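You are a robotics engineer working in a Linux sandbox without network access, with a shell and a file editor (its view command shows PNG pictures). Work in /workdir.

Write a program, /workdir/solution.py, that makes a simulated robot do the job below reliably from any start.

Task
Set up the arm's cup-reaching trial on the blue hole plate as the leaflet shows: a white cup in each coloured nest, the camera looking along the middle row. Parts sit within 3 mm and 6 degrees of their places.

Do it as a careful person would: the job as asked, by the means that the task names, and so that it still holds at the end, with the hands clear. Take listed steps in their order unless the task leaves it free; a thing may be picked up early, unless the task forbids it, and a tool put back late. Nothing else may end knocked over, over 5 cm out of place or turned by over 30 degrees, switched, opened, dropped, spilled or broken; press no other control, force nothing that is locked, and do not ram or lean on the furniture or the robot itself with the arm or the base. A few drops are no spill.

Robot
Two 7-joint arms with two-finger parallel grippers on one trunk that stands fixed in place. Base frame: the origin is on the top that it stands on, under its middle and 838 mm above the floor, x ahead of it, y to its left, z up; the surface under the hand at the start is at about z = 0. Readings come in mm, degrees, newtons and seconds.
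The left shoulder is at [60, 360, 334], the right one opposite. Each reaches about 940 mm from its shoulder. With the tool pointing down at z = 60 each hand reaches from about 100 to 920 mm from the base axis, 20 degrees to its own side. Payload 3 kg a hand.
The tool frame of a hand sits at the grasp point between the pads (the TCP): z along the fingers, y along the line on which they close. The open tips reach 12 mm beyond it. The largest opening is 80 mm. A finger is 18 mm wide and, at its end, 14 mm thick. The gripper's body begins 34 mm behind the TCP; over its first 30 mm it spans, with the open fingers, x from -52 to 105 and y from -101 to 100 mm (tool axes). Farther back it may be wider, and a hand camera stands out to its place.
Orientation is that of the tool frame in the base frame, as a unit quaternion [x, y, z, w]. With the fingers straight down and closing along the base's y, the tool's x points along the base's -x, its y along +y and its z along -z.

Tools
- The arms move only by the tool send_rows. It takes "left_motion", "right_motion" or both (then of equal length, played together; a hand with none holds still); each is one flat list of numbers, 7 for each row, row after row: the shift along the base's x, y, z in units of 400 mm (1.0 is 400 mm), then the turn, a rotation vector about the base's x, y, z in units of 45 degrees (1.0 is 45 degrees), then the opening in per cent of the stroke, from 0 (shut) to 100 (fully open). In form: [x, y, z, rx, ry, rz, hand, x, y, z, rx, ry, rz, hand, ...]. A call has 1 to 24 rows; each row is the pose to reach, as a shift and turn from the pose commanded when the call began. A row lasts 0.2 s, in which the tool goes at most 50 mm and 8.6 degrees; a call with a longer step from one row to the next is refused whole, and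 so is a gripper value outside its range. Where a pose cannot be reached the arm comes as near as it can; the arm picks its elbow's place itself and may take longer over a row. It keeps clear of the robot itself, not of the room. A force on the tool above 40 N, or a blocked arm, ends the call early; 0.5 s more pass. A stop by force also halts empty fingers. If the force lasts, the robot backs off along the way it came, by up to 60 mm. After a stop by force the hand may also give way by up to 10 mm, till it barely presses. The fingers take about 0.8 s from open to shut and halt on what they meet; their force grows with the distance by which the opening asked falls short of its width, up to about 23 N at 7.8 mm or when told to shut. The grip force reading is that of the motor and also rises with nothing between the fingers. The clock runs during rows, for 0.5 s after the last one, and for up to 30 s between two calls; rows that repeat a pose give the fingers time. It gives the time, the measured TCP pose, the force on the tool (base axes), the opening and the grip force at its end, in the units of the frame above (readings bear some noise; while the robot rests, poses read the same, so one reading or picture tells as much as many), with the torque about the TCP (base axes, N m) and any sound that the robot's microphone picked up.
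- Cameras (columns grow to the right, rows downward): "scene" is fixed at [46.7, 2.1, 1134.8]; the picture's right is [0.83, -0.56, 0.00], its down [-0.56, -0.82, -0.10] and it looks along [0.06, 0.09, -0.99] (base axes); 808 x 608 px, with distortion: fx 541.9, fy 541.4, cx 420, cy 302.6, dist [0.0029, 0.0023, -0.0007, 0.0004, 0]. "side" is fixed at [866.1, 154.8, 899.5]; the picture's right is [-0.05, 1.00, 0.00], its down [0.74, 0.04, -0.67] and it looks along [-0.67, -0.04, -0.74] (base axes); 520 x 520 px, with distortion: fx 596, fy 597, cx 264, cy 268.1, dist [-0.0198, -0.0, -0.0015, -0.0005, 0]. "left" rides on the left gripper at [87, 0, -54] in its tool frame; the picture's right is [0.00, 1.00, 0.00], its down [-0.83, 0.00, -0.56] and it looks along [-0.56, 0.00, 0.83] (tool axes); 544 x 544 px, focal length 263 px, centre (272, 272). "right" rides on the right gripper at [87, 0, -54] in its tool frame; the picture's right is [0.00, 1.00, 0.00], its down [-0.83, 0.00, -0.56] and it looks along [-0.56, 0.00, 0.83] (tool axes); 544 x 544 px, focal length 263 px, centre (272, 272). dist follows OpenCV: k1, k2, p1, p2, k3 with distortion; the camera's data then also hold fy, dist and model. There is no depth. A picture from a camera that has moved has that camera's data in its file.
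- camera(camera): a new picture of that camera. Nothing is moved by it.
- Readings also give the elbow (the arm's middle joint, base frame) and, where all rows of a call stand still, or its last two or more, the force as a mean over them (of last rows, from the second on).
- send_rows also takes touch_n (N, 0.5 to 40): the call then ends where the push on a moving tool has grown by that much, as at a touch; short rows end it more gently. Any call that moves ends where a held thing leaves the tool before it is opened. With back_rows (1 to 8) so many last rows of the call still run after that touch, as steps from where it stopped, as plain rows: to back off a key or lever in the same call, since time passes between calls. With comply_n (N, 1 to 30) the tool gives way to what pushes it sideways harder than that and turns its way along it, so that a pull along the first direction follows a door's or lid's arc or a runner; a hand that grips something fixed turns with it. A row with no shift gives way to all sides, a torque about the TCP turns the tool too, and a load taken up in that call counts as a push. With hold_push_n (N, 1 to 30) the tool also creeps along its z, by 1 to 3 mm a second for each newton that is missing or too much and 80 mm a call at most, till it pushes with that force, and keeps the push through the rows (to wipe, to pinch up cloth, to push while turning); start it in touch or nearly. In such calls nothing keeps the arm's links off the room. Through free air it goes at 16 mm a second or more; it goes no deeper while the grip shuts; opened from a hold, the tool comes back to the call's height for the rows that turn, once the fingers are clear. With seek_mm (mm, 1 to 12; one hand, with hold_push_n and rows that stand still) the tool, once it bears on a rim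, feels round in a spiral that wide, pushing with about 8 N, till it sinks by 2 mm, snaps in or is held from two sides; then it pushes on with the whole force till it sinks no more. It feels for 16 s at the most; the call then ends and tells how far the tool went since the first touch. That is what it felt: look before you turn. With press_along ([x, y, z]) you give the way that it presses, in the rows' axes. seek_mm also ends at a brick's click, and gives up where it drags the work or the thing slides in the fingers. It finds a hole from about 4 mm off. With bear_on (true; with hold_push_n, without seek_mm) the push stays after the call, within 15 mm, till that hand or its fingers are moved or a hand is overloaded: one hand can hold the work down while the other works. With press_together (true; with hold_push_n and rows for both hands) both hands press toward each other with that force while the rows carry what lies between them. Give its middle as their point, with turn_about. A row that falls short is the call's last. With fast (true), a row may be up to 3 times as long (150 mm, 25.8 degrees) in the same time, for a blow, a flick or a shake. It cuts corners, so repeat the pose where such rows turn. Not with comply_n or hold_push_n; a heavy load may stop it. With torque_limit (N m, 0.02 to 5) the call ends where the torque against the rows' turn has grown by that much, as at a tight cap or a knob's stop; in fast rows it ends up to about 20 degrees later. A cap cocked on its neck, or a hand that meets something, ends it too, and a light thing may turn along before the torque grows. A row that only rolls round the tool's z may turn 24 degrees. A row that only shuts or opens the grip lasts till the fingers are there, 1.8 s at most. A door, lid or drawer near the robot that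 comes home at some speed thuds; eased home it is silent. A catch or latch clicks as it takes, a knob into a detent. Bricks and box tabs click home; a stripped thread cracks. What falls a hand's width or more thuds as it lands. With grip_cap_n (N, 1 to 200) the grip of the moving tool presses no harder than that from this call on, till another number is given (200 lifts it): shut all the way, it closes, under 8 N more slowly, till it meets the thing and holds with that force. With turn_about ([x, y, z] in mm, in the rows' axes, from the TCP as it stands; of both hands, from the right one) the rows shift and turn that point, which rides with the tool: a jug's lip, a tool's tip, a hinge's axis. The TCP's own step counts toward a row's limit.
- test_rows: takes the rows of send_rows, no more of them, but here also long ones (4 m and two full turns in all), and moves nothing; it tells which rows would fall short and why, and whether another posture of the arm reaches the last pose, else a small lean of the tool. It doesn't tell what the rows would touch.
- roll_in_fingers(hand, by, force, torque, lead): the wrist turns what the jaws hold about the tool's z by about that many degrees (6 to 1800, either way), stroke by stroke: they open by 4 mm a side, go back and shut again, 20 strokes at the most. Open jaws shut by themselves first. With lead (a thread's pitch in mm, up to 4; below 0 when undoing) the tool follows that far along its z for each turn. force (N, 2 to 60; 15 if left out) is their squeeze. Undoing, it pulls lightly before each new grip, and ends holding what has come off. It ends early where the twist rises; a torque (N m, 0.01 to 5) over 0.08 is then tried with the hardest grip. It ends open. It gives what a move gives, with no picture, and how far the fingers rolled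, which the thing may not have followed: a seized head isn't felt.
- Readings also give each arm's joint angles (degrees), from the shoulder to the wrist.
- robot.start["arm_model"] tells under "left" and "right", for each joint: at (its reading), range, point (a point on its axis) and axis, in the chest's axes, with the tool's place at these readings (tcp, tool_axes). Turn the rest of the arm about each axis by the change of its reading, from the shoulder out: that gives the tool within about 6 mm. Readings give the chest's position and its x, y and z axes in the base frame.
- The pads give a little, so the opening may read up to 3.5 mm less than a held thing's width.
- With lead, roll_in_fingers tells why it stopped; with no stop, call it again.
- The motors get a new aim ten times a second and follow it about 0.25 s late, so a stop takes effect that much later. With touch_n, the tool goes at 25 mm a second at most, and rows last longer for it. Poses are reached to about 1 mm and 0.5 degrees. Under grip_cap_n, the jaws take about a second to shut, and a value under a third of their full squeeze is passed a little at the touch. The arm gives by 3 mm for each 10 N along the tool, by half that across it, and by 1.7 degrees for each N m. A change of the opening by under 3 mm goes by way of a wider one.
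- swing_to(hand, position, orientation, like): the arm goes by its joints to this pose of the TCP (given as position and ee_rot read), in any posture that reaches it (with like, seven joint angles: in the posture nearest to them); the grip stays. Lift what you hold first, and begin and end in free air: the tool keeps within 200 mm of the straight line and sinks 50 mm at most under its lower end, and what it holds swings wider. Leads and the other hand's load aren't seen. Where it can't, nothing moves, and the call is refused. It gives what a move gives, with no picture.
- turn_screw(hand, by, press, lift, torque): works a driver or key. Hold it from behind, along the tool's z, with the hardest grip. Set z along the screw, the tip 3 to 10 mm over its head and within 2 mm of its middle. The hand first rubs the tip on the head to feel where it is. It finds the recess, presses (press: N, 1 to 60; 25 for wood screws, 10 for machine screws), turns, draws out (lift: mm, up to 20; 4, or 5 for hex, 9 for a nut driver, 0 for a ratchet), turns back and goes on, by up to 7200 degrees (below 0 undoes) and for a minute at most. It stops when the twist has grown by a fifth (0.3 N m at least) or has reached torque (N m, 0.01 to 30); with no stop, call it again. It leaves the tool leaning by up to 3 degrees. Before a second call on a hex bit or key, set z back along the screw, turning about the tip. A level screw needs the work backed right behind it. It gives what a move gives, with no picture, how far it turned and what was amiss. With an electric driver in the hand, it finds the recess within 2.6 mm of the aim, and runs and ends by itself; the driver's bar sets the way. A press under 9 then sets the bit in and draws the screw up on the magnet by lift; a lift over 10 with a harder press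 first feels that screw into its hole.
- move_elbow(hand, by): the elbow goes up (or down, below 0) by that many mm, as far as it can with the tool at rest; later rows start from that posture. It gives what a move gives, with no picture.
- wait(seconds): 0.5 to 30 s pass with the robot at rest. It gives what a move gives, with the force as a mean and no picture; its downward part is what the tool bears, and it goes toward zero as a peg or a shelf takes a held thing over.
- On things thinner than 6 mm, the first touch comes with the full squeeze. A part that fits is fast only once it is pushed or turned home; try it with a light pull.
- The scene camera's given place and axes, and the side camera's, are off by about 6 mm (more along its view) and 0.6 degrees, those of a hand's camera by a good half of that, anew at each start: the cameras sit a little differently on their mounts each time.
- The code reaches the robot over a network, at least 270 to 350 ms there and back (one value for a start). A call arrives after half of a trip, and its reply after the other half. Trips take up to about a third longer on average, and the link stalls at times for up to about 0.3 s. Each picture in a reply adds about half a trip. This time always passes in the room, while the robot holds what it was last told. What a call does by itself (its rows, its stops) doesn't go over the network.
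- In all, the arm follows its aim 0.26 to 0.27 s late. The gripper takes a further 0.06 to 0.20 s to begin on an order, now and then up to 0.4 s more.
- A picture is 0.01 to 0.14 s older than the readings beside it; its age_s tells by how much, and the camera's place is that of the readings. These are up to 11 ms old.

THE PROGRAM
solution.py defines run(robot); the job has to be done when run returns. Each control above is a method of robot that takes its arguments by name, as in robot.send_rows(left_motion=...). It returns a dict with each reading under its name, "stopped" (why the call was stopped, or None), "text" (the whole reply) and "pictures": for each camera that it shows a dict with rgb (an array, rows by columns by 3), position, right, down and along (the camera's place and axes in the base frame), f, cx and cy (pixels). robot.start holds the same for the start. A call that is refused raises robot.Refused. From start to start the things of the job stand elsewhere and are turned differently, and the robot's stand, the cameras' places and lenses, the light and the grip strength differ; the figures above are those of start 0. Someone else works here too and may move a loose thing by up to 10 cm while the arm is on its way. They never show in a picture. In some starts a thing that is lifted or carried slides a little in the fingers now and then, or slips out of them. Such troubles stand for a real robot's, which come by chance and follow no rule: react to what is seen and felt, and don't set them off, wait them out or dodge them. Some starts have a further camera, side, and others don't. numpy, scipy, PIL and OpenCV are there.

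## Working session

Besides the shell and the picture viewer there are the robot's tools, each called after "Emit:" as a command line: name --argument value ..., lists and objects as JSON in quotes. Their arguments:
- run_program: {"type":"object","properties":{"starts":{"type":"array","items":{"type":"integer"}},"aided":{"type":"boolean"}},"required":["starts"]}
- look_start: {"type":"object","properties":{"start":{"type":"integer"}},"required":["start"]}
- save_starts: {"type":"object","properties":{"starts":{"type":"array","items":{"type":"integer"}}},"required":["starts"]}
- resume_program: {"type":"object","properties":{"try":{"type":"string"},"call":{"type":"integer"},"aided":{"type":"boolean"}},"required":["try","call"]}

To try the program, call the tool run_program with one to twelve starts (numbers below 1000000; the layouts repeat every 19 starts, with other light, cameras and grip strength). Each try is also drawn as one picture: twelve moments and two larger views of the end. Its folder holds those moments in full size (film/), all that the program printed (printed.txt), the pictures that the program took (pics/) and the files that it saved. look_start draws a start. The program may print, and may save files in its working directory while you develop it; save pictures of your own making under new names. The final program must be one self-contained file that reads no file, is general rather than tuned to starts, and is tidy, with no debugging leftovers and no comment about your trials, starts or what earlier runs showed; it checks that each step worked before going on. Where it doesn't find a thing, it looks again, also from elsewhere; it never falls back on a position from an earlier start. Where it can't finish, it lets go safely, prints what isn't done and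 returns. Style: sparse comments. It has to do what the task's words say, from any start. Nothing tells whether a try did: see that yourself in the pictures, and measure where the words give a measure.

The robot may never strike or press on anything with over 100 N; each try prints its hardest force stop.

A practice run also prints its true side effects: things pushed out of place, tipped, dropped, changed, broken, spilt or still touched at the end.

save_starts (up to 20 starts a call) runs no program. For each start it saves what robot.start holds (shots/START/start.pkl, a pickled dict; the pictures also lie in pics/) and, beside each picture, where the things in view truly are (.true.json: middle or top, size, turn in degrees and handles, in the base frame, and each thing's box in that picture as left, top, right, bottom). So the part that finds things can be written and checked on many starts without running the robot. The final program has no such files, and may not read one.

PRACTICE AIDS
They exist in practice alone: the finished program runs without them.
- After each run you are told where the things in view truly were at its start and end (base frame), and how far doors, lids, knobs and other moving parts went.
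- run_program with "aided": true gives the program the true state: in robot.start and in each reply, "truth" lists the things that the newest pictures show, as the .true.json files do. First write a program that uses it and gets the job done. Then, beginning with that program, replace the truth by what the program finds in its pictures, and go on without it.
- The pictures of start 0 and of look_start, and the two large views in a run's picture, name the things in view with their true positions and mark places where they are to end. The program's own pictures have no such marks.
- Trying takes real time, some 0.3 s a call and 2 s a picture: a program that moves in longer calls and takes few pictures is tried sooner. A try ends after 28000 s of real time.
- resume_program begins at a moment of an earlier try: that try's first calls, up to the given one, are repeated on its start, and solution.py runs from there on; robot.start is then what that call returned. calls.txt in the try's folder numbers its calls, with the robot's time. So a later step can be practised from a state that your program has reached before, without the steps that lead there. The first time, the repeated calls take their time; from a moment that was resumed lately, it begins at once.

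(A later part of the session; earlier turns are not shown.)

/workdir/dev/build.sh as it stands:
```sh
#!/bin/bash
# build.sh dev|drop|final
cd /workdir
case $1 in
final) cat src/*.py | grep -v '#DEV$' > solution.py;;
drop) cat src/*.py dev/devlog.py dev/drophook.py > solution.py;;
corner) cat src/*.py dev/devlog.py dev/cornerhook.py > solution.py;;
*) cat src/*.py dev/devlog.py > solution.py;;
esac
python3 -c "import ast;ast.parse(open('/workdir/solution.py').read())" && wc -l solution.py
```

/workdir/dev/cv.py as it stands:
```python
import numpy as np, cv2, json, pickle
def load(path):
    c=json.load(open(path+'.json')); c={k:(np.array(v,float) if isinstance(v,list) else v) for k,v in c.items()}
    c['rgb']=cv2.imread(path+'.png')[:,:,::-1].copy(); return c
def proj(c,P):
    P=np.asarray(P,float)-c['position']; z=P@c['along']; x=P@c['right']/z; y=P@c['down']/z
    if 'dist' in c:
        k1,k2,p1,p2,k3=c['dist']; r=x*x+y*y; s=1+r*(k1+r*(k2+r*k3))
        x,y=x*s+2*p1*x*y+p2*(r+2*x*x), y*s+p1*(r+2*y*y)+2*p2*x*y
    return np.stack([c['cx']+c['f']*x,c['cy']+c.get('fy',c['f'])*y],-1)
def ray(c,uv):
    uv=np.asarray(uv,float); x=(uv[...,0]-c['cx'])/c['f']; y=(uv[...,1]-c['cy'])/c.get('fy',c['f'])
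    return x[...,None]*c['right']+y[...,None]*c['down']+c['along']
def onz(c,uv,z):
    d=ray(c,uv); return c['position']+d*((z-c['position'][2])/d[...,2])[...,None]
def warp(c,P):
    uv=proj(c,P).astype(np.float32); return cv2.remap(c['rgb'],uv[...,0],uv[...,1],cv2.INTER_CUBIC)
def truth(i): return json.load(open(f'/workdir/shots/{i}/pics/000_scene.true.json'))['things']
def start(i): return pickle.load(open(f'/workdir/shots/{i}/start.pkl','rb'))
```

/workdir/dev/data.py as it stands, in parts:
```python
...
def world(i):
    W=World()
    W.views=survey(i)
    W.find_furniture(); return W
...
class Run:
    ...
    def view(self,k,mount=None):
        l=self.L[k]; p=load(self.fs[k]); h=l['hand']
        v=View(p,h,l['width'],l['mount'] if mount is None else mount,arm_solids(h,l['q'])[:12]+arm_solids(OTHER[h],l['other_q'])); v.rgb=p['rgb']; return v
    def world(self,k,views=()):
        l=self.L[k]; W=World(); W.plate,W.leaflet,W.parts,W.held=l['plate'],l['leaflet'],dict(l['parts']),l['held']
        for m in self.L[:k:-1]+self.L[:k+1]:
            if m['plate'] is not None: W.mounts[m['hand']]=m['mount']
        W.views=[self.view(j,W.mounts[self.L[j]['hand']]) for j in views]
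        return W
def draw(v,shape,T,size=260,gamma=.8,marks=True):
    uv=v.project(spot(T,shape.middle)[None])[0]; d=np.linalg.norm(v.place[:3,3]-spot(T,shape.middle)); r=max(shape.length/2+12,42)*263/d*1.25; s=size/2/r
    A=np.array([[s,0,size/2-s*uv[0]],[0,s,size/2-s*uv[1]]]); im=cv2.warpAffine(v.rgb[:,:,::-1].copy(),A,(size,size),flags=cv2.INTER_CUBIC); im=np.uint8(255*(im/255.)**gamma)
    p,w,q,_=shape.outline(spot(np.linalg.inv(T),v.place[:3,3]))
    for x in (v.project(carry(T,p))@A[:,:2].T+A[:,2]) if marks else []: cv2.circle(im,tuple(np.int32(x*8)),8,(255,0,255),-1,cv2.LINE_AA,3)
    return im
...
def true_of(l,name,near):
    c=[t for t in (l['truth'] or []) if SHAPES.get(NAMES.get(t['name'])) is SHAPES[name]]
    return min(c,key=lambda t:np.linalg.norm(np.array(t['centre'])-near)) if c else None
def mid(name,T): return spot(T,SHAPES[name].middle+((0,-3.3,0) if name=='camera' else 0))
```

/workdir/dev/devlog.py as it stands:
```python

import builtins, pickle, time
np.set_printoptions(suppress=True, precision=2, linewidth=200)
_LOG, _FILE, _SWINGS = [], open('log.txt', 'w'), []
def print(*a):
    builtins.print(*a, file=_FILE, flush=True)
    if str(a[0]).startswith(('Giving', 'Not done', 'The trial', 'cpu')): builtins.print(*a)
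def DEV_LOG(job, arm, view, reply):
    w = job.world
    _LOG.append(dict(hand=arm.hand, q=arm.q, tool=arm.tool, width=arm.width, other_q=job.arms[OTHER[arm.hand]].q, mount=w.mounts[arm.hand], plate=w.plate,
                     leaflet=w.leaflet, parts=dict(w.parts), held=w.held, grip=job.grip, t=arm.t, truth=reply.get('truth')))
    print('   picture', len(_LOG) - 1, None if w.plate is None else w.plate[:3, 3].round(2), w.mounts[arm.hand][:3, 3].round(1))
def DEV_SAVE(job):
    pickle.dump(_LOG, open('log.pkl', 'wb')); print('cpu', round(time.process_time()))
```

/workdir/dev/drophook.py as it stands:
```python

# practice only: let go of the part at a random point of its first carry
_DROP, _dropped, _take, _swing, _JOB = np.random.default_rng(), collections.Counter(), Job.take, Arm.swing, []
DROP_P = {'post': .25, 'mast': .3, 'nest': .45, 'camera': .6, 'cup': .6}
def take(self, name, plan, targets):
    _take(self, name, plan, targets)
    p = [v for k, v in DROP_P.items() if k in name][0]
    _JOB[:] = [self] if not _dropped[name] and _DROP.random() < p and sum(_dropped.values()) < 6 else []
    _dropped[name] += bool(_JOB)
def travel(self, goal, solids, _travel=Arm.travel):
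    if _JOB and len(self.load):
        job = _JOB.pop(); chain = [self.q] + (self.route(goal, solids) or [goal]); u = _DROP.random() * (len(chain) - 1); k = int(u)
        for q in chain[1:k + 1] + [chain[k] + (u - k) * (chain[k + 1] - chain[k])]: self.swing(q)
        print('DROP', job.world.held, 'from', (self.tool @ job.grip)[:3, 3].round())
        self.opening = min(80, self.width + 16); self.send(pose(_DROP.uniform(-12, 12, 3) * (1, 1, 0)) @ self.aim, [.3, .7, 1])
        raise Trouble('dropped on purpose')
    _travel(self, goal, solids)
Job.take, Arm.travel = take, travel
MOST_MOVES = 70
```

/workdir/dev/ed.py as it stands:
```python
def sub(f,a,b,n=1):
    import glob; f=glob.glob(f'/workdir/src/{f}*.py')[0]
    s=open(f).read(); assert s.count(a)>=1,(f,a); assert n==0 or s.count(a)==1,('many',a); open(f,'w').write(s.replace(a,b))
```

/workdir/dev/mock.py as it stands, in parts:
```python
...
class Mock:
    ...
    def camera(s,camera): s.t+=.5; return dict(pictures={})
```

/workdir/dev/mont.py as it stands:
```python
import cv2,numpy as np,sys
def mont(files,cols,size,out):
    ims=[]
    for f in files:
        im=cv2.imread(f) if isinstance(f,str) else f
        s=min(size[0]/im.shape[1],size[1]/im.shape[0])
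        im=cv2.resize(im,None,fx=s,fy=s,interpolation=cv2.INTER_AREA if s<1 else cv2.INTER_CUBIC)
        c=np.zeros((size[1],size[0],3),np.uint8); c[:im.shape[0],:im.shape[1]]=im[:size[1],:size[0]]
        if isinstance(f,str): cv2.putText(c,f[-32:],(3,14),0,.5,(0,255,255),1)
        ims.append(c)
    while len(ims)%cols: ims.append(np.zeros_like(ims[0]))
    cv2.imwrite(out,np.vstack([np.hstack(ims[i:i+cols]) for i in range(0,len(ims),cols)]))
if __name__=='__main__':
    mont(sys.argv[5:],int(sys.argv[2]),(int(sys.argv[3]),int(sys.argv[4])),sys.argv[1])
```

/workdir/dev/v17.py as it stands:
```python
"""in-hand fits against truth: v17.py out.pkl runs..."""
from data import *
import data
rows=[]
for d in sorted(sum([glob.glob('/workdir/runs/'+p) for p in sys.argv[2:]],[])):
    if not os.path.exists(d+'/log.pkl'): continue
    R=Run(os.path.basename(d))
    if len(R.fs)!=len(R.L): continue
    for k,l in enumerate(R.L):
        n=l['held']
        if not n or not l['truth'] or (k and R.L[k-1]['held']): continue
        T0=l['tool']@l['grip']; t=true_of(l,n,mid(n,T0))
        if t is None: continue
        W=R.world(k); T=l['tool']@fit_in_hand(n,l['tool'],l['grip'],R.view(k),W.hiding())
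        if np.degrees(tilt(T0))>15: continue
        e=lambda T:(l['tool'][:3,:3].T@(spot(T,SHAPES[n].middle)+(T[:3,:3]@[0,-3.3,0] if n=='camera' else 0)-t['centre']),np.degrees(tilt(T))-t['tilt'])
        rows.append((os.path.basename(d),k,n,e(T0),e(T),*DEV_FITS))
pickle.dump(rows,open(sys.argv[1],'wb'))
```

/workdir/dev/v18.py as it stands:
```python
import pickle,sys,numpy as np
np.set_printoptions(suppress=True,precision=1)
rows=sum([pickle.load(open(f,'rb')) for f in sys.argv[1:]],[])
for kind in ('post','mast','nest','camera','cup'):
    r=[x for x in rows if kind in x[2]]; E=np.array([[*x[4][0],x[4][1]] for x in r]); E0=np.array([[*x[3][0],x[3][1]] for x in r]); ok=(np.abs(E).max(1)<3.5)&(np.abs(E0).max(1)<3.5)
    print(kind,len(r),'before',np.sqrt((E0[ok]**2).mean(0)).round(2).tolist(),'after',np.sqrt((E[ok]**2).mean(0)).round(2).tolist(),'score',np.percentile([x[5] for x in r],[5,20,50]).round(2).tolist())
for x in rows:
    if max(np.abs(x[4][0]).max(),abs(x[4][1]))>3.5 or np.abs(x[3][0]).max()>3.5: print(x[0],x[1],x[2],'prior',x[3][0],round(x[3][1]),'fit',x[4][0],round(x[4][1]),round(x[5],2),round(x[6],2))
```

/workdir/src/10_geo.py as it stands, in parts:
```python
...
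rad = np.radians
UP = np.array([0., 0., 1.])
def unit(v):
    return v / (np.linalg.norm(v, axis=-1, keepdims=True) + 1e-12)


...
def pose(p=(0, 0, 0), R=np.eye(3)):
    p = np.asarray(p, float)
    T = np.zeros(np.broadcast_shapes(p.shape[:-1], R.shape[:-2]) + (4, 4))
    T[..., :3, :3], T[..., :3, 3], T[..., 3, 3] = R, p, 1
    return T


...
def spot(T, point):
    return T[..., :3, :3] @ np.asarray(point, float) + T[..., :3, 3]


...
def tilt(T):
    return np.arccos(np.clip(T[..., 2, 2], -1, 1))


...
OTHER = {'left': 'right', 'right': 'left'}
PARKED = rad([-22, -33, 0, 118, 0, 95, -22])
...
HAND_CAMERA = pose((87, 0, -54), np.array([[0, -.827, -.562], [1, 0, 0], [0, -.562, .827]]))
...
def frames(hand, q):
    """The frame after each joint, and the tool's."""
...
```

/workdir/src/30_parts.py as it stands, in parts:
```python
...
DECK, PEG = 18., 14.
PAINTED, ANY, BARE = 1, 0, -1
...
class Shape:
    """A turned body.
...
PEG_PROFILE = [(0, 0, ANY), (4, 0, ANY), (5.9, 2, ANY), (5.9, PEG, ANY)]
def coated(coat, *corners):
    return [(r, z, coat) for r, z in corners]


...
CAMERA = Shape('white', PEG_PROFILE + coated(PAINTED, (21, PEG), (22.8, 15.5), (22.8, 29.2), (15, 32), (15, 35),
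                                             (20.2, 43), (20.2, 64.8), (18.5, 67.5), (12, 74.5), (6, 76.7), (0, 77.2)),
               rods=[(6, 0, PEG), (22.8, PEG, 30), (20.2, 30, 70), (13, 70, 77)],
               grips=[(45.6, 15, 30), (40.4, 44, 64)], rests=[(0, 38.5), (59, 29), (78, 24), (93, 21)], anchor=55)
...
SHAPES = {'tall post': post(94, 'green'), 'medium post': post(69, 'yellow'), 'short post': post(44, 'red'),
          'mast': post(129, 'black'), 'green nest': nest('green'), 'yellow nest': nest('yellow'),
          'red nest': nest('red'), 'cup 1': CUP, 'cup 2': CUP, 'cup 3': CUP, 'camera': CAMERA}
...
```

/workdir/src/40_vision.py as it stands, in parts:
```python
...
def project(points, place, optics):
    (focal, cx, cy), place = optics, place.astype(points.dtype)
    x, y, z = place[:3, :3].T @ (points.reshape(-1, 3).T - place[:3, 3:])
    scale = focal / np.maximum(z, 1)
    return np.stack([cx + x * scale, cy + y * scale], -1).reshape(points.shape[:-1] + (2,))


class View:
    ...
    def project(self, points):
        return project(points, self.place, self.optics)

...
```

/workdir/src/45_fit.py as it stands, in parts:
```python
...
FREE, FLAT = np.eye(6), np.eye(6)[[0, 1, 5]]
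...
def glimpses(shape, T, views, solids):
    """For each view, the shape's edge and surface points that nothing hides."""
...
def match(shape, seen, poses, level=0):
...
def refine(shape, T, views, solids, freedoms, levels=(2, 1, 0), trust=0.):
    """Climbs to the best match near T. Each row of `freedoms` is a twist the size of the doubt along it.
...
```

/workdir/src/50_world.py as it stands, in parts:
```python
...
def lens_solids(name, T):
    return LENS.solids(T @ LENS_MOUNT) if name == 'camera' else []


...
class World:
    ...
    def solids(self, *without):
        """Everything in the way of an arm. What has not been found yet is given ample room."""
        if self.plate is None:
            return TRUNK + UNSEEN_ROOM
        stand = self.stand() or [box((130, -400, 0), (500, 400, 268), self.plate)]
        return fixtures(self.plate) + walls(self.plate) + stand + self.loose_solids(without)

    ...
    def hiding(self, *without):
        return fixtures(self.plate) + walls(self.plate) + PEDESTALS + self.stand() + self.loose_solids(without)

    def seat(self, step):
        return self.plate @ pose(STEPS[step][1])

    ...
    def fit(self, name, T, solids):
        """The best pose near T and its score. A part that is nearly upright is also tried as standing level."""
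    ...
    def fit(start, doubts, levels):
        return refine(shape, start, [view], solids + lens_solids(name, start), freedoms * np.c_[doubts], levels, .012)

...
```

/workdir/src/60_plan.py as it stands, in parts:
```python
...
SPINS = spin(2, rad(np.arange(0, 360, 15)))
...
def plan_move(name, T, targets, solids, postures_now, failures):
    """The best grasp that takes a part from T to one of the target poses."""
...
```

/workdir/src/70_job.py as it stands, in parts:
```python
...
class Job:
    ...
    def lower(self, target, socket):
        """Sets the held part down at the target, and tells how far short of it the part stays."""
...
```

View /tmp/w1.png

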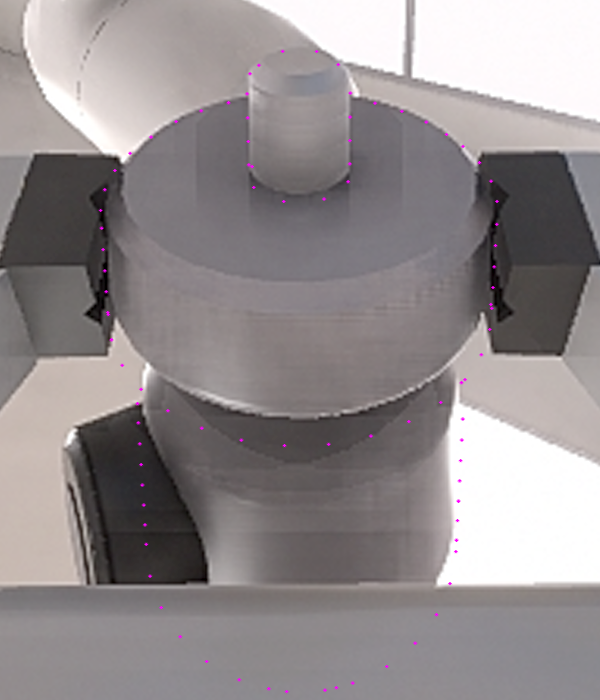

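```bash
cd /workdir/dev; export OMP_NUM_THREADS=1 OPENBLAS_NUM_THREADS=1; cat > w3.py <<'E'
from data import *
rows=[]
for d in sorted(glob.glob('/workdir/runs/02[2-6]_*')):
    if not os.path.exists(d+'/log.pkl'): continue
    R=Run(os.path.basename(d))
    if len(R.fs)!=len(R.L): continue
    for k,l in enumerate(R.L):
        T=l['tool']@l['grip'] if l['held']=='camera' else l['parts'].get('camera')
        if T is None or not l['truth'] or tilt(T)>.1: continue
        t=true_of(l,'camera',mid('camera',T))
        if t is None or np.linalg.norm(mid('camera',T)-t['centre'])>1.6: continue
        eye=spot(np.linalg.inv(T),(l['tool']@HAND_CAMERA@l['mount'])[:3,3])-(0,0,35)
        if np.linalg.norm(eye)<260: rows.append((os.path.basename(d),k,l['held']=='camera',T,np.linalg.norm(eye),np.degrees(np.arcsin(unit(eye)[2]))))
pickle.dump(rows,open('/tmp/cam.pkl','wb')); print(len(rows),sorted(round(r[5]) for r in rows))
ims=[]
for el in (-60,-30,-10,10,30,50):
    r=min(rows,key=lambda r:abs(r[5]-el)+.1*r[4]); print(r[:3],r[4:])
    ims.append(draw(Run(r[0]).view(r[1]),CAMERA,r[3],600,.7)[60:540,100:500])
cv2.imwrite('/tmp/w1.png',np.vstack([np.hstack(ims[:3]),np.hstack(ims[3:])]))
E
python3 w3.py
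```

```text
439 [-52, -46, -40, -39, -33, -32, -31, -29, -21, -20, -18, -17, -16, -13, -12, -11, -11, -11, -10, -10, -9, -9, -7, -7, -5, -4, -4, -4, -4, -4, -4, -4, -4, -3, -3, -3, -3, -3, -3, -2, -2, -2, 1, 1, 1, 1, 2, 2, 2, 2, 2, 2, 2, 2, 3, 3, 3, 3, 3, 3, 4, 5, 5, 6, 6, 6, 6, 6, 7, 7, 7, 7, 7, 7, 7, 8, 8, 8, 8, 8, 9, 9, 10, 10, 10, 10, 10, 10, 10, 10, 11, 11, 11, 11, 12, 12, 12, 12, 13, 13, 14, 14, 15, 15, 15, 16, 16, 16, 17, 17, 17, 17, 17, 17, 17, 17, 17, 17, 18, 18, 18, 18, 18, 19, 20, 20, 20, 20, 20, 20, 20, 20, 20, 20, 21, 21, 21, 21, 21, 21, 21, 22, 22, 22, 22, 22, 22, 22, 23, 23, 23, 23, 23, 24, 24, 24, 24, 24, 24, 24, 25, 25, 26, 26, 26, 26, 27, 27, 27, 27, 27, 27, 27, 27, 28, 28, 28, 29, 29, 29, 29, 29, 29, 29, 29, 30, 30, 30, 30, 30, 30, 30, 30, 30, 31, 31, 31, 31, 31, 32, 32, 32, 33, 33, 33, 33, 33, 33, 33, 34, 34, 34, 34, 34, 35, 35, 35, 35, 35, 35, 35, 35, 35, 35, 36, 36, 36, 37, 37, 37, 38, 38, 38, 38, 38, 39, 39, 39, 39, 39, 39, 39, 39, 40, 40, 40, 40, 40, 40, 40, 41, 41, 41, 41, 41, 41, 42, 42, 42, 42, 42, 43, 43, 43, 44, 44, 44, 44, 45, 45, 46, 46, 46, 46, 46, 46, 47, 47, 47, 47, 47, 47, 48, 48, 48, 48, 48, 48, 48, 48, 48, 48, 48, 48, 49, 49, 49, 49, 49, 49, 49, 49, 49, 49, 49, 50, 50, 50, 50, 50, 50, 50, 50, 51, 51, 52, 52, 52, 54, 54, 54, 55, 56, 56, 57, 57, 57, 57, 58, 58, 58, 58, 58, 58, 58, 59, 59, 59, 59, 59, 59, 59, 59, 59, 59, 59, 60, 60, 60, 60, 60, 60, 60, 60, 60, 60, 60, 60, 60, 60, 60, 61, 61, 61, 61, 61, 61, 61, 61, 61, 61, 61, 61, 61, 62, 62, 62, 62, 62, 62, 62, 62, 62, 62, 62, 62, 62, 62, 62, 62, 62, 63, 63, 63, 63, 63, 63, 63, 63, 63, 63, 63, 63, 63, 63, 63, 63, 63, 63, 64, 64, 66, 66, 67, 67, 68, 68, 68, 68, 68, 68, 68, 68, 68, 68, 68, 69, 73, 76, 77, 78, 80, 80, 82, 82, 85, 85, 85, 86]
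('026_start205', 31, True) (np.float64(108.89370115167378), np.float64(-52.3210296297638))
('025_start163', 31, True) (np.float64(111.01643398111683), np.float64(-31.03776776663455))
('023_start119', 41, False) (np.float64(112.33767443806684), np.float64(-7.478752777332301))
('023_start115', 37, False) (np.float64(56.444195580878116), np.float64(11.512136070470092))
('023_start119', 28, True) (np.float64(110.22743526037145), np.float64(29.94426879611398))
('026_start198', 72, False) (np.float64(107.0070563877915), np.float64(49.66606809463584))
```

View /tmp/w1.png

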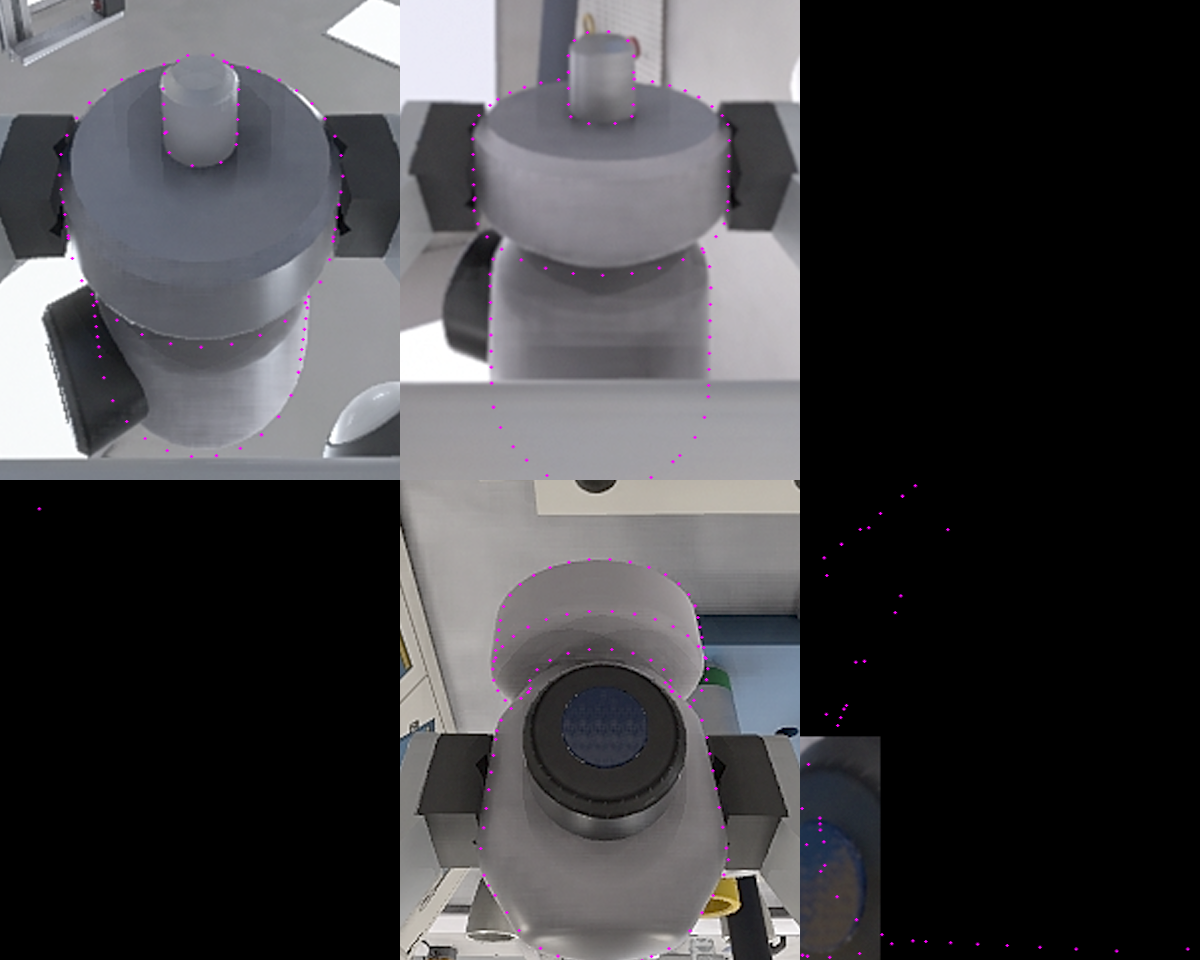

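```bash
cd /workdir/dev; export OMP_NUM_THREADS=1 OPENBLAS_NUM_THREADS=1; cat > w4.py <<'E'
from data import *
rows=pickle.load(open('/tmp/cam.pkl','rb')); rng=np.random.default_rng(0); S=[]; RUNS={}
rows=[rows[i] for i in rng.permutation(len(rows))]; bins=collections.Counter()
for r in rows:
    b=(round(r[5]/15),r[2])
    if bins[b]>=(6 if r[2] else 4) or r[4]>190: continue
    R=RUNS.setdefault(r[0],Run(r[0])); l=R.L[r[1]]; uv=project(spot(r[3],CAMERA.middle)[None],l['tool']@HAND_CAMERA,(263,272,272))[0]
    if np.abs(uv-(272,230)).max()>150: continue
    v=R.view(r[1]); W=R.world(r[1]); bins[b]+=1; S.append([v,r[3],r[3],W.hiding('camera')+lens_solids('camera',r[3])])
print(len(S),sorted(bins.items()),flush=True)
def make(P): return Shape('white', PEG_PROFILE + coated(PAINTED,*map(tuple,P)),[])
def score(P):
    sh=make(P); return np.mean([match(sh,glimpses(sh,T,[v],sol),T[None])[0] for v,T0,T,sol in S])
def repose(P):
    sh=make(P)
    for s in S: s[2]=refine(sh,s[1],[s[0]],s[3],FREE*np.c_[[.6,.6,.6,.5,.5,0]],(1,0),.01)[0]
P0=np.array([(21, PEG), (22.8, 15.5), (22.8, 29.2), (15, 32), (15, 35),(20.2, 43), (20.2, 64.8), (18.5, 67.5), (12, 74.5), (6, 76.7), (0, 77.2)])
repose(P0); print('old',score(P0),flush=True)
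P=np.array([(21, PEG), (22.8, 15.5), (22.8, 27), (20.5,29.5),(15, 32), (15, 35),(20.2, 43), (20.2, 64.8), (18.5, 67.5), (12, 74.5), (6, 76.7), (0, 77.2)])
for step in (1,.5,.3):
    repose(P); best=score(P); print(step,best,flush=True)
    for i in range(len(P)):
        for j in range(2):
            if (i,j) in ((0,1),(len(P)-1,0)): continue
            for sg in (1,-1):
                while 1:
                    Q=P.copy(); Q[i,j]+=sg*step; s=score(Q)
                    if s>best+.0007: P,best=Q,s
                    else: break
    print(best,P.round(1).tolist(),flush=True)
E
time timeout 570 python3 w4.py
```

```text
44 [((-2, False), 1), ((-1, False), 4), ((0, False), 1), ((0, True), 1), ((1, False), 1), ((1, True), 1), ((2, False), 4), ((2, True), 5), ((3, False), 4), ((3, True), 6), ((4, False), 4), ((4, True), 4), ((5, False), 4), ((6, False), 4)]
old 0.5009367202479336
1 0.5237025972627074
0.545073127986636 [[20.0, 14.0], [22.8, 15.5], [22.8, 27.0], [21.5, 29.5], [16.0, 32.0], [15.0, 35.0], [20.2, 43.0], [20.2, 64.8], [18.5, 67.5], [12.0, 74.5], [6.0, 76.7], [0.0, 77.2]]
0.5 0.5503102571099513
0.553490753988234 [[20.5, 14.0], [22.8, 15.5], [22.8, 27.5], [21.5, 29.5], [16.0, 32.0], [15.0, 35.0], [20.2, 43.0], [20.2, 64.8], [18.5, 67.5], [12.0, 74.5], [6.0, 76.7], [0.0, 77.2]]
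0.3 0.5541387469009091
0.5550963975433485 [[20.5, 14.0], [22.8, 15.5], [22.8, 27.5], [21.5, 29.2], [16.0, 32.0], [15.0, 35.0], [20.2, 43.0], [20.2, 64.8], [18.5, 67.5], [12.0, 74.5], [6.0, 76.7], [0.0, 77.2]]
real	0m48.509s
user	0m40.681s
sys	0m2.947s
```

```bash
cd /workdir/dev; export OMP_NUM_THREADS=1 OPENBLAS_NUM_THREADS=1; sed -i 's/if np.abs(uv-(272,230)).max()>150: continue/if np.abs(uv-(272,230)).max()>150 and not r[2]: continue/; s/(22.8, 27), (20.5,29.5),(15, 32), (15, 35),(20.2, 43)/(22.8, 27.5), (21.5,29.2),(16, 32), (15, 35),(20.2, 43)/' w4.py; timeout 570 python3 w4.py > /tmp/w4.txt &
cat > w5.py <<'E'
from data import *
kind=sys.argv[1]; rng=np.random.default_rng(0); rows=[]
for d in sorted(glob.glob('/workdir/runs/02[3-6]_*')):
    if not os.path.exists(d+'/log.pkl'): continue
    R=Run(os.path.basename(d))
    if len(R.fs)!=len(R.L): continue
    for k,l in enumerate(R.L):
        for n,T in list(l['parts'].items())+([(l['held'],l['tool']@l['grip'])] if l['held'] else []):
            if not n.startswith(kind) or not l['truth'] or tilt(T)>.1: continue
            t=true_of(l,n,mid(n,T)); C=l['tool']@HAND_CAMERA
            if t is None or np.linalg.norm(mid(n,T)-t['centre'])>1.6: continue
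            eye=C[:3,3]-mid(n,T); uv=project(mid(n,T)[None],C,(263,272,272))[0]
            if np.linalg.norm(eye)<190 and (n==l['held'] or np.abs(uv-(272,230)).max()<150): rows.append((R,k,n==l['held'],T,n,np.degrees(np.arcsin(unit(eye)[2]))))
bins=collections.Counter(); S=[]
for i in rng.permutation(len(rows)):
    r=rows[i]; b=(round(r[5]/15),r[2])
    if bins[b]<5: bins[b]+=1; S.append([r[0].view(r[1]),r[3],r[3],r[0].world(r[1]).hiding(r[4])])
sh0=SHAPES[rows[0][4]]; P=sh0.corners.copy()
coats=[sh0.coats[np.repeat(sh0.stretches[4],5)==k][0] for k in range(len(P)-1)]+[0]
make=lambda P:Shape(sh0.paint,[(*p,c) for p,c in zip(P,coats)],[])
def score(P):
    sh=make(P); return np.mean([match(sh,glimpses(sh,T,[v],sol),T[None])[0] for v,T0,T,sol in S])
def repose(P):
    sh=make(P)
    for s in S: s[2]=refine(sh,s[1],[s[0]],s[3],FREE*np.c_[[.6,.6,.6,.5,.5,0]],(1,0),.01)[0]
print(kind,len(S),P.tolist())
for step in (.6,.3):
    repose(P); best=score(P); print(step,best,flush=True)
    for i in range(1,len(P)-1):
        for j in range(2):
            for sg in (1,-1):
                while 1:
                    Q=P.copy(); Q[i,j]+=sg*step
                    try: s=score(Q)
                    except Exception: break
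                    if s>best+.0015: P,best=Q,s
                    else: break
    print(best,P.round(1).tolist(),flush=True)
E
for k in cup red\ nest medium mast; do timeout 130 python3 w5.py "$k"; done; wait; cat /tmp/w4.txt
```

```text
cup 39 [[0.0, 0.0], [18.8, 0.0], [26.8, 50.0], [23.7, 50.0], [17.0, 3.5], [0.0, 3.5]]
0.6 0.544734406340955
0.544734406340955 [[0.0, 0.0], [18.8, 0.0], [26.8, 50.0], [23.7, 50.0], [17.0, 3.5], [0.0, 3.5]]
0.3 0.544734406340955
0.544734406340955 [[0.0, 0.0], [18.8, 0.0], [26.8, 50.0], [23.7, 50.0], [17.0, 3.5], [0.0, 3.5]]
red nest 44 [[0.0, 0.0], [4.0, 0.0], [5.9, 2.0], [5.9, 14.0], [26.0, 14.0], [26.0, 29.0], [23.0, 29.0], [22.3, 20.0], [0.0, 20.0]]
0.6 0.6152395089712559
0.6293691556644281 [[0.0, 0.0], [4.0, 0.0], [5.9, 2.0], [5.9, 14.0], [26.0, 14.0], [26.0, 29.0], [22.4, 29.0], [22.3, 20.0], [0.0, 20.0]]
0.3 0.633223463441909
0.6401419285937341 [[0.0, 0.0], [4.0, 0.0], [5.9, 2.0], [5.9, 14.0], [26.0, 14.0], [25.7, 29.0], [22.4, 29.0], [22.3, 20.0], [0.0, 20.0]]
medium 38 [[0.0, 0.0], [4.0, 0.0], [5.9, 2.0], [5.9, 14.0], [13.0, 14.0], [13.0, 16.8], [13.0, 26.0], [13.0, 69.0], [6.2, 69.0], [6.2, 53.0], [0.0, 53.0]]
0.6 0.5328156895726373
0.5473822680169269 [[0.0, 0.0], [4.0, 0.0], [5.9, 2.0], [5.9, 14.0], [12.4, 14.0], [13.0, 16.8], [13.0, 26.6], [13.0, 69.0], [6.2, 68.4], [6.2, 53.0], [0.0, 53.0]]
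0.3 0.557963062405654
0.557963062405654 [[0.0, 0.0], [4.0, 0.0], [5.9, 2.0], [5.9, 14.0], [12.4, 14.0], [13.0, 16.8], [13.0, 26.6], [13.0, 69.0], [6.2, 68.4], [6.2, 53.0], [0.0, 53.0]]
mast 31 [[0.0, 0.0], [4.0, 0.0], [5.9, 2.0], [5.9, 14.0], [13.0, 14.0], [13.0, 129.0], [6.2, 129.0], [6.2, 113.0], [0.0, 113.0]]
0.6 0.6947789849147061
0.6947789849147061 [[0.0, 0.0], [4.0, 0.0], [5.9, 2.0], [5.9, 14.0], [13.0, 14.0], [13.0, 129.0], [6.2, 129.0], [6.2, 113.0], [0.0, 113.0]]
0.3 0.6947789849147061
0.7121000155173981 [[0.0, 0.0], [4.0, 0.0], [5.9, 2.0], [5.9, 14.0], [12.7, 14.0], [13.0, 129.0], [6.2, 129.0], [6.2, 113.0], [0.0, 113.0]]
52 [((-3, True), 4), ((-2, False), 1), ((-2, True), 3), ((-1, False), 4), ((0, False), 1), ((0, True), 1), ((1, False), 1), ((1, True), 1), ((2, False), 4), ((2, True), 5), ((3, False), 4), ((3, True), 6), ((4, False), 4), ((4, True), 4), ((5, False), 4), ((5, True), 1), ((6, False), 4)]
old 0.4914861178082844
1 0.5404533584126431
0.5404533584126431 [[21.0, 14.0], [22.8, 15.5], [22.8, 27.5], [21.5, 29.2], [16.0, 32.0], [15.0, 35.0], [20.2, 43.0], [20.2, 64.8], [18.5, 67.5], [12.0, 74.5], [6.0, 76.7], [0.0, 77.2]]
0.5 0.5404533584126431
0.5404533584126431 [[21.0, 14.0], [22.8, 15.5], [22.8, 27.5], [21.5, 29.2], [16.0, 32.0], [15.0, 35.0], [20.2, 43.0], [20.2, 64.8], [18.5, 67.5], [12.0, 74.5], [6.0, 76.7], [0.0, 77.2]]
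0.3 0.5404533584126431
0.5404533584126431 [[21.0, 14.0], [22.8, 15.5], [22.8, 27.5], [21.5, 29.2], [16.0, 32.0], [15.0, 35.0], [20.2, 43.0], [20.2, 64.8], [18.5, 67.5], [12.0, 74.5], [6.0, 76.7], [0.0, 77.2]]
```

```bash
cd /workdir/dev; export OMP_NUM_THREADS=1 OPENBLAS_NUM_THREADS=1; python3 - <<'E'
from ed import sub
sub('30',"""(22.8, 15.5), (22.8, 29.2), (15, 32), (15, 35),
                                             (20.2, 43), (20.2, 64.8), (18.5, 67.5), (12, 74.5), (6, 76.7), (0, 77.2)),""",
"""(22.8, 15.5), (22.8, 27.5), (21.5, 29.2), (16, 32),
                                             (15, 35), (20.2, 43), (20.2, 64.8), (18.5, 67.5), (12, 74.5), (6, 76.7),
                                             (0, 77.2)),""")
sub('30',"(26, 29), (23, 29), (22.3, 20)","(25.8, 29), (22.5, 29), (22.3, 20)")
sub('50',"""    freedoms = np.array([np.r_[x, 0, 0, 0], np.r_[z, 0, 0, 0],
                         np.r_[np.cross(y, middle - tool[:3, 3]) * rad(1), y], np.r_[y, 0, 0, 0]])
""","""    sight = unit(middle - view.place[:3, 3])
    # Two slides and a turn between the pads; the last two only take up the errors of the hand's camera.
    freedoms = np.array([np.r_[x, 0, 0, 0], np.r_[z, 0, 0, 0], np.r_[np.cross(y, middle - tool[:3, 3]) * rad(1), y],
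                         np.r_[y, 0, 0, 0], np.r_[sight, 0, 0, 0]])
""")
sub('50',"fit(T, [1, .7, .8, 1.2], (1, 0))","fit(T, [.7, .7, .8, 1.2, 2], (1, 0))")
sub('50',"[3, 3, 6 if angle else 2, 1.2]","[3, 3, 6 if angle else 2, 1.2, 0]")
sub('50',"abs(unit(view.place[:3, 3] - middle) @ slid[:3, 2])","abs(sight @ slid[:3, 2])")
sub('70',"""        world, name = self.world, self.world.held
        for _ in range(3):
            try:""","""        world, name, asides = self.world, self.world.held, iter((0, 3.5, -3.5))
        for _ in range(3):
            try:""")
sub('70',"""            miss = self.lower(target, socket)
""","""            aside = np.cross(self.arm.tool[:3, 1], UP) * (next(asides) if socket else 0)
            miss = self.lower(pose(aside) @ target, socket)
""")
E
(python3 v17.py /tmp/a2.pkl '01[5-8]_*' '02[01]_*' & python3 v17.py /tmp/b2.pkl '02[2-6]_*'; wait); python3 v18.py /tmp/a2.pkl /tmp/b2.pkl
python3 - <<'E'
import pickle
rows=sum([pickle.load(open(f,'rb')) for f in ('/tmp/a2.pkl','/tmp/b2.pkl')],[])
print([(x[0][4:],x[1],x[2],round(float(x[5]),2),round(float(x[6]),2)) for x in rows if x[6]>1.3*x[5]])
E
grep -c "another posture" ../runs/0[12]*/log.txt | grep -v ":0"; head -c 600 ../runs/026_start207/calls.txt; grep -n "23[0-3]\.[0-9]* s" ../runs/026_start207/calls.txt | cut -c1-400
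```

```text
post 167 before [0.66, 0.41, 0.45, 0.48] after [0.66, 0.41, 0.45, 0.48] score [0.45, 0.54, 0.58]
mast 48 before [0.56, 0.45, 0.61, 0.41] after [0.56, 0.45, 0.61, 0.41] score [0.55, 0.61, 0.68]
nest 157 before [0.79, 0.37, 0.5, 0.88] after [0.79, 0.37, 0.5, 0.88] score [0.52, 0.56, 0.6]
camera 74 before [0.58, 0.43, 0.57, 0.83] after [0.58, 0.44, 0.58, 0.83] score [0.38, 0.45, 0.5]
cup 138 before [0.7, 0.42, 0.56, 0.24] after [0.7, 0.42, 0.56, 0.24] score [0.37, 0.41, 0.47]
016_start0 45 yellow nest prior [-0.   0.7 -0.5] -4 fit [-0.   0.7 -0.5] -4 0.5 0.55
016_start1 16 medium post prior [  6.4   0.4 -26.7] -1 fit [ 1.   0.4 -0.6] 0 0.08 0.56
017_start15 66 red nest prior [-1.2  0.1 -0.3] -4 fit [-1.2  0.1 -0.3] -4 0.58 0.59
023_start114 16 medium post prior [ 0.4 -0.7 -1.3] -5 fit [ 0.4 -0.7 -1.3] -5 0.52 0.59
023_start114 61 cup 3 prior [-0.9  0.2 -4. ] 0 fit [-0.9  0.2  0.2] 1 0.16 0.46
025_start139 51 cup 2 prior [ 0.  -0.2 -5. ] 0 fit [ 1.1 -0.2 -1.6] 2 0.19 0.47
025_start161 16 medium post prior [  6.8   0.1 -28. ] 0 fit [0.2 0.1 0.9] 0 0.07 0.64
026_start207 51 cup 3 prior [-0.2 -0.5 -3.8] -1 fit [-0.6 -0.5  0.5] -1 0.17 0.51
[('start1', 16, 'medium post', 0.08, 0.56), ('start13', 138, 'cup 1', 0.36, 0.51), ('start114', 61, 'cup 3', 0.16, 0.46), ('start139', 51, 'cup 2', 0.19, 0.47), ('start161', 16, 'medium post', 0.07, 0.64), ('start207', 51, 'cup 3', 0.17, 0.51)]
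../runs/022_start120/log.txt:1
../runs/025_start159/log.txt:1
../runs/026_start207/log.txt:1
1 1.4 s send_rows
2 3.5 s send_rows
3 5.4 s swing_to
4 10.4 s swing_to
5 10.8 s camera
6 13.5 s swing_to
7 13.8 s camera
8 16.4 s swing_to
9 16.7 s camera
10 19.9 s swing_to
11 20.2 s camera
12 23.5 s swing_to
13 27.0 s swing_to
14 27.4 s camera
15 29.4 s swing_to
16 29.7 s camera
17 31.6 s swing_to
18 32.0 s camera
19 34.7 s swing_to
20 35.2 s camera
21 38.6 s swing_to
22 38.9 s camera
23 70.9 s swing_to
24 72.4 s send_rows
25 72.7 s camera
26 76.9 s send_rows
27 78.4 s send_rows
28 80.4 s send_rows
29 82.7 s swing_to
30 83.1 s camera
31 86.3 s send_rows
32 87.4 s send_rows
33 90.5 s send_row99:99 232.9 s swing_to
```

```bash
cd /workdir/dev; export OMP_NUM_THREADS=1 OPENBLAS_NUM_THREADS=1; for r in 022_start120 025_start159; do grep -B8 "another posture" ../runs/$r/log.txt | grep -v track | cut -c1-120 | tail -6; done; cat > w6.py <<'E'
from data import *
R=Run(sys.argv[1]); k=int(sys.argv[2]); l=R.L[k]; W=R.world(k); n=sys.argv[3]; step=int(sys.argv[4])
print(np.degrees(l['q']).round())
P=plan_move(n,W.parts[n],W.seat(step)@SPINS,W.solids(n),{l['hand']:l['q'],OTHER[l['hand']]:PARKED},[])
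print(P.hand,P.cost,np.degrees(P.entry).round(),frames(P.hand,P.entry)[7][:3,3])
E
python3 w6.py 026_start207 23 "yellow nest" 5
```

```text
  598s right rows  at [154.6 113.6  79.4] off [ 1.4  1.3 -0.4] 0.2 w 24.9 F [0.1, -0.2, 0.7] 
  602s right swing  at [432.1 -70.6 146.4] off [-0.2  0.1  0. ] 0.4 w 24.9 F [0.0, 0.0, 0.2] 
  606s right swing  at [ 423.7 -404.9  158.7] off [ 0.1  0.1 -0.2] 0.3 w 24.9 F [-1.6, -0.5, -0.3] 
REFUSED [ -34.   -5.   14.  155. -128.   -7.   45.] [ -64.    3.   41.  167. -121.   -3.   99.]
  609s right swing  at [ 440.  -402.4  119.8] off [ 0.1  0.9 -0.7] 0.2 w 24.9 F [0.1, -0.1, -0.2] 
the right arm took another posture
   picture 26 [310.07  10.36   0.  ] [-1.6 -0.3  1.1]
MOVE green nest right 2.9 to [ 365. -100.   84.] 24 hold [-2. -0. 21.] 30.0 open 66
  278s right swing  at [298.  -13.2 144.7] off [ 0.2 -0.   0.1] 0.2 w 80.0 F [0.5, 0.1, -0.3] 
  281s right swing  at [187.4 -42.   91.6] off [-0.2 -0.   0.8] 0.1 w 80.0 F [0.4, 0.2, -0.2] 
the right arm took another posture
[ 36.   9.  25. 143.   9.  34.  53.]
left 2.0306548843958114 [-44.  -0.  35. 164.  26.  22.  42.] [389.71 410.84  90.44]
```

```bash
cd /workdir/dev; ./build.sh dev
```

```text
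1866 solution.py
```

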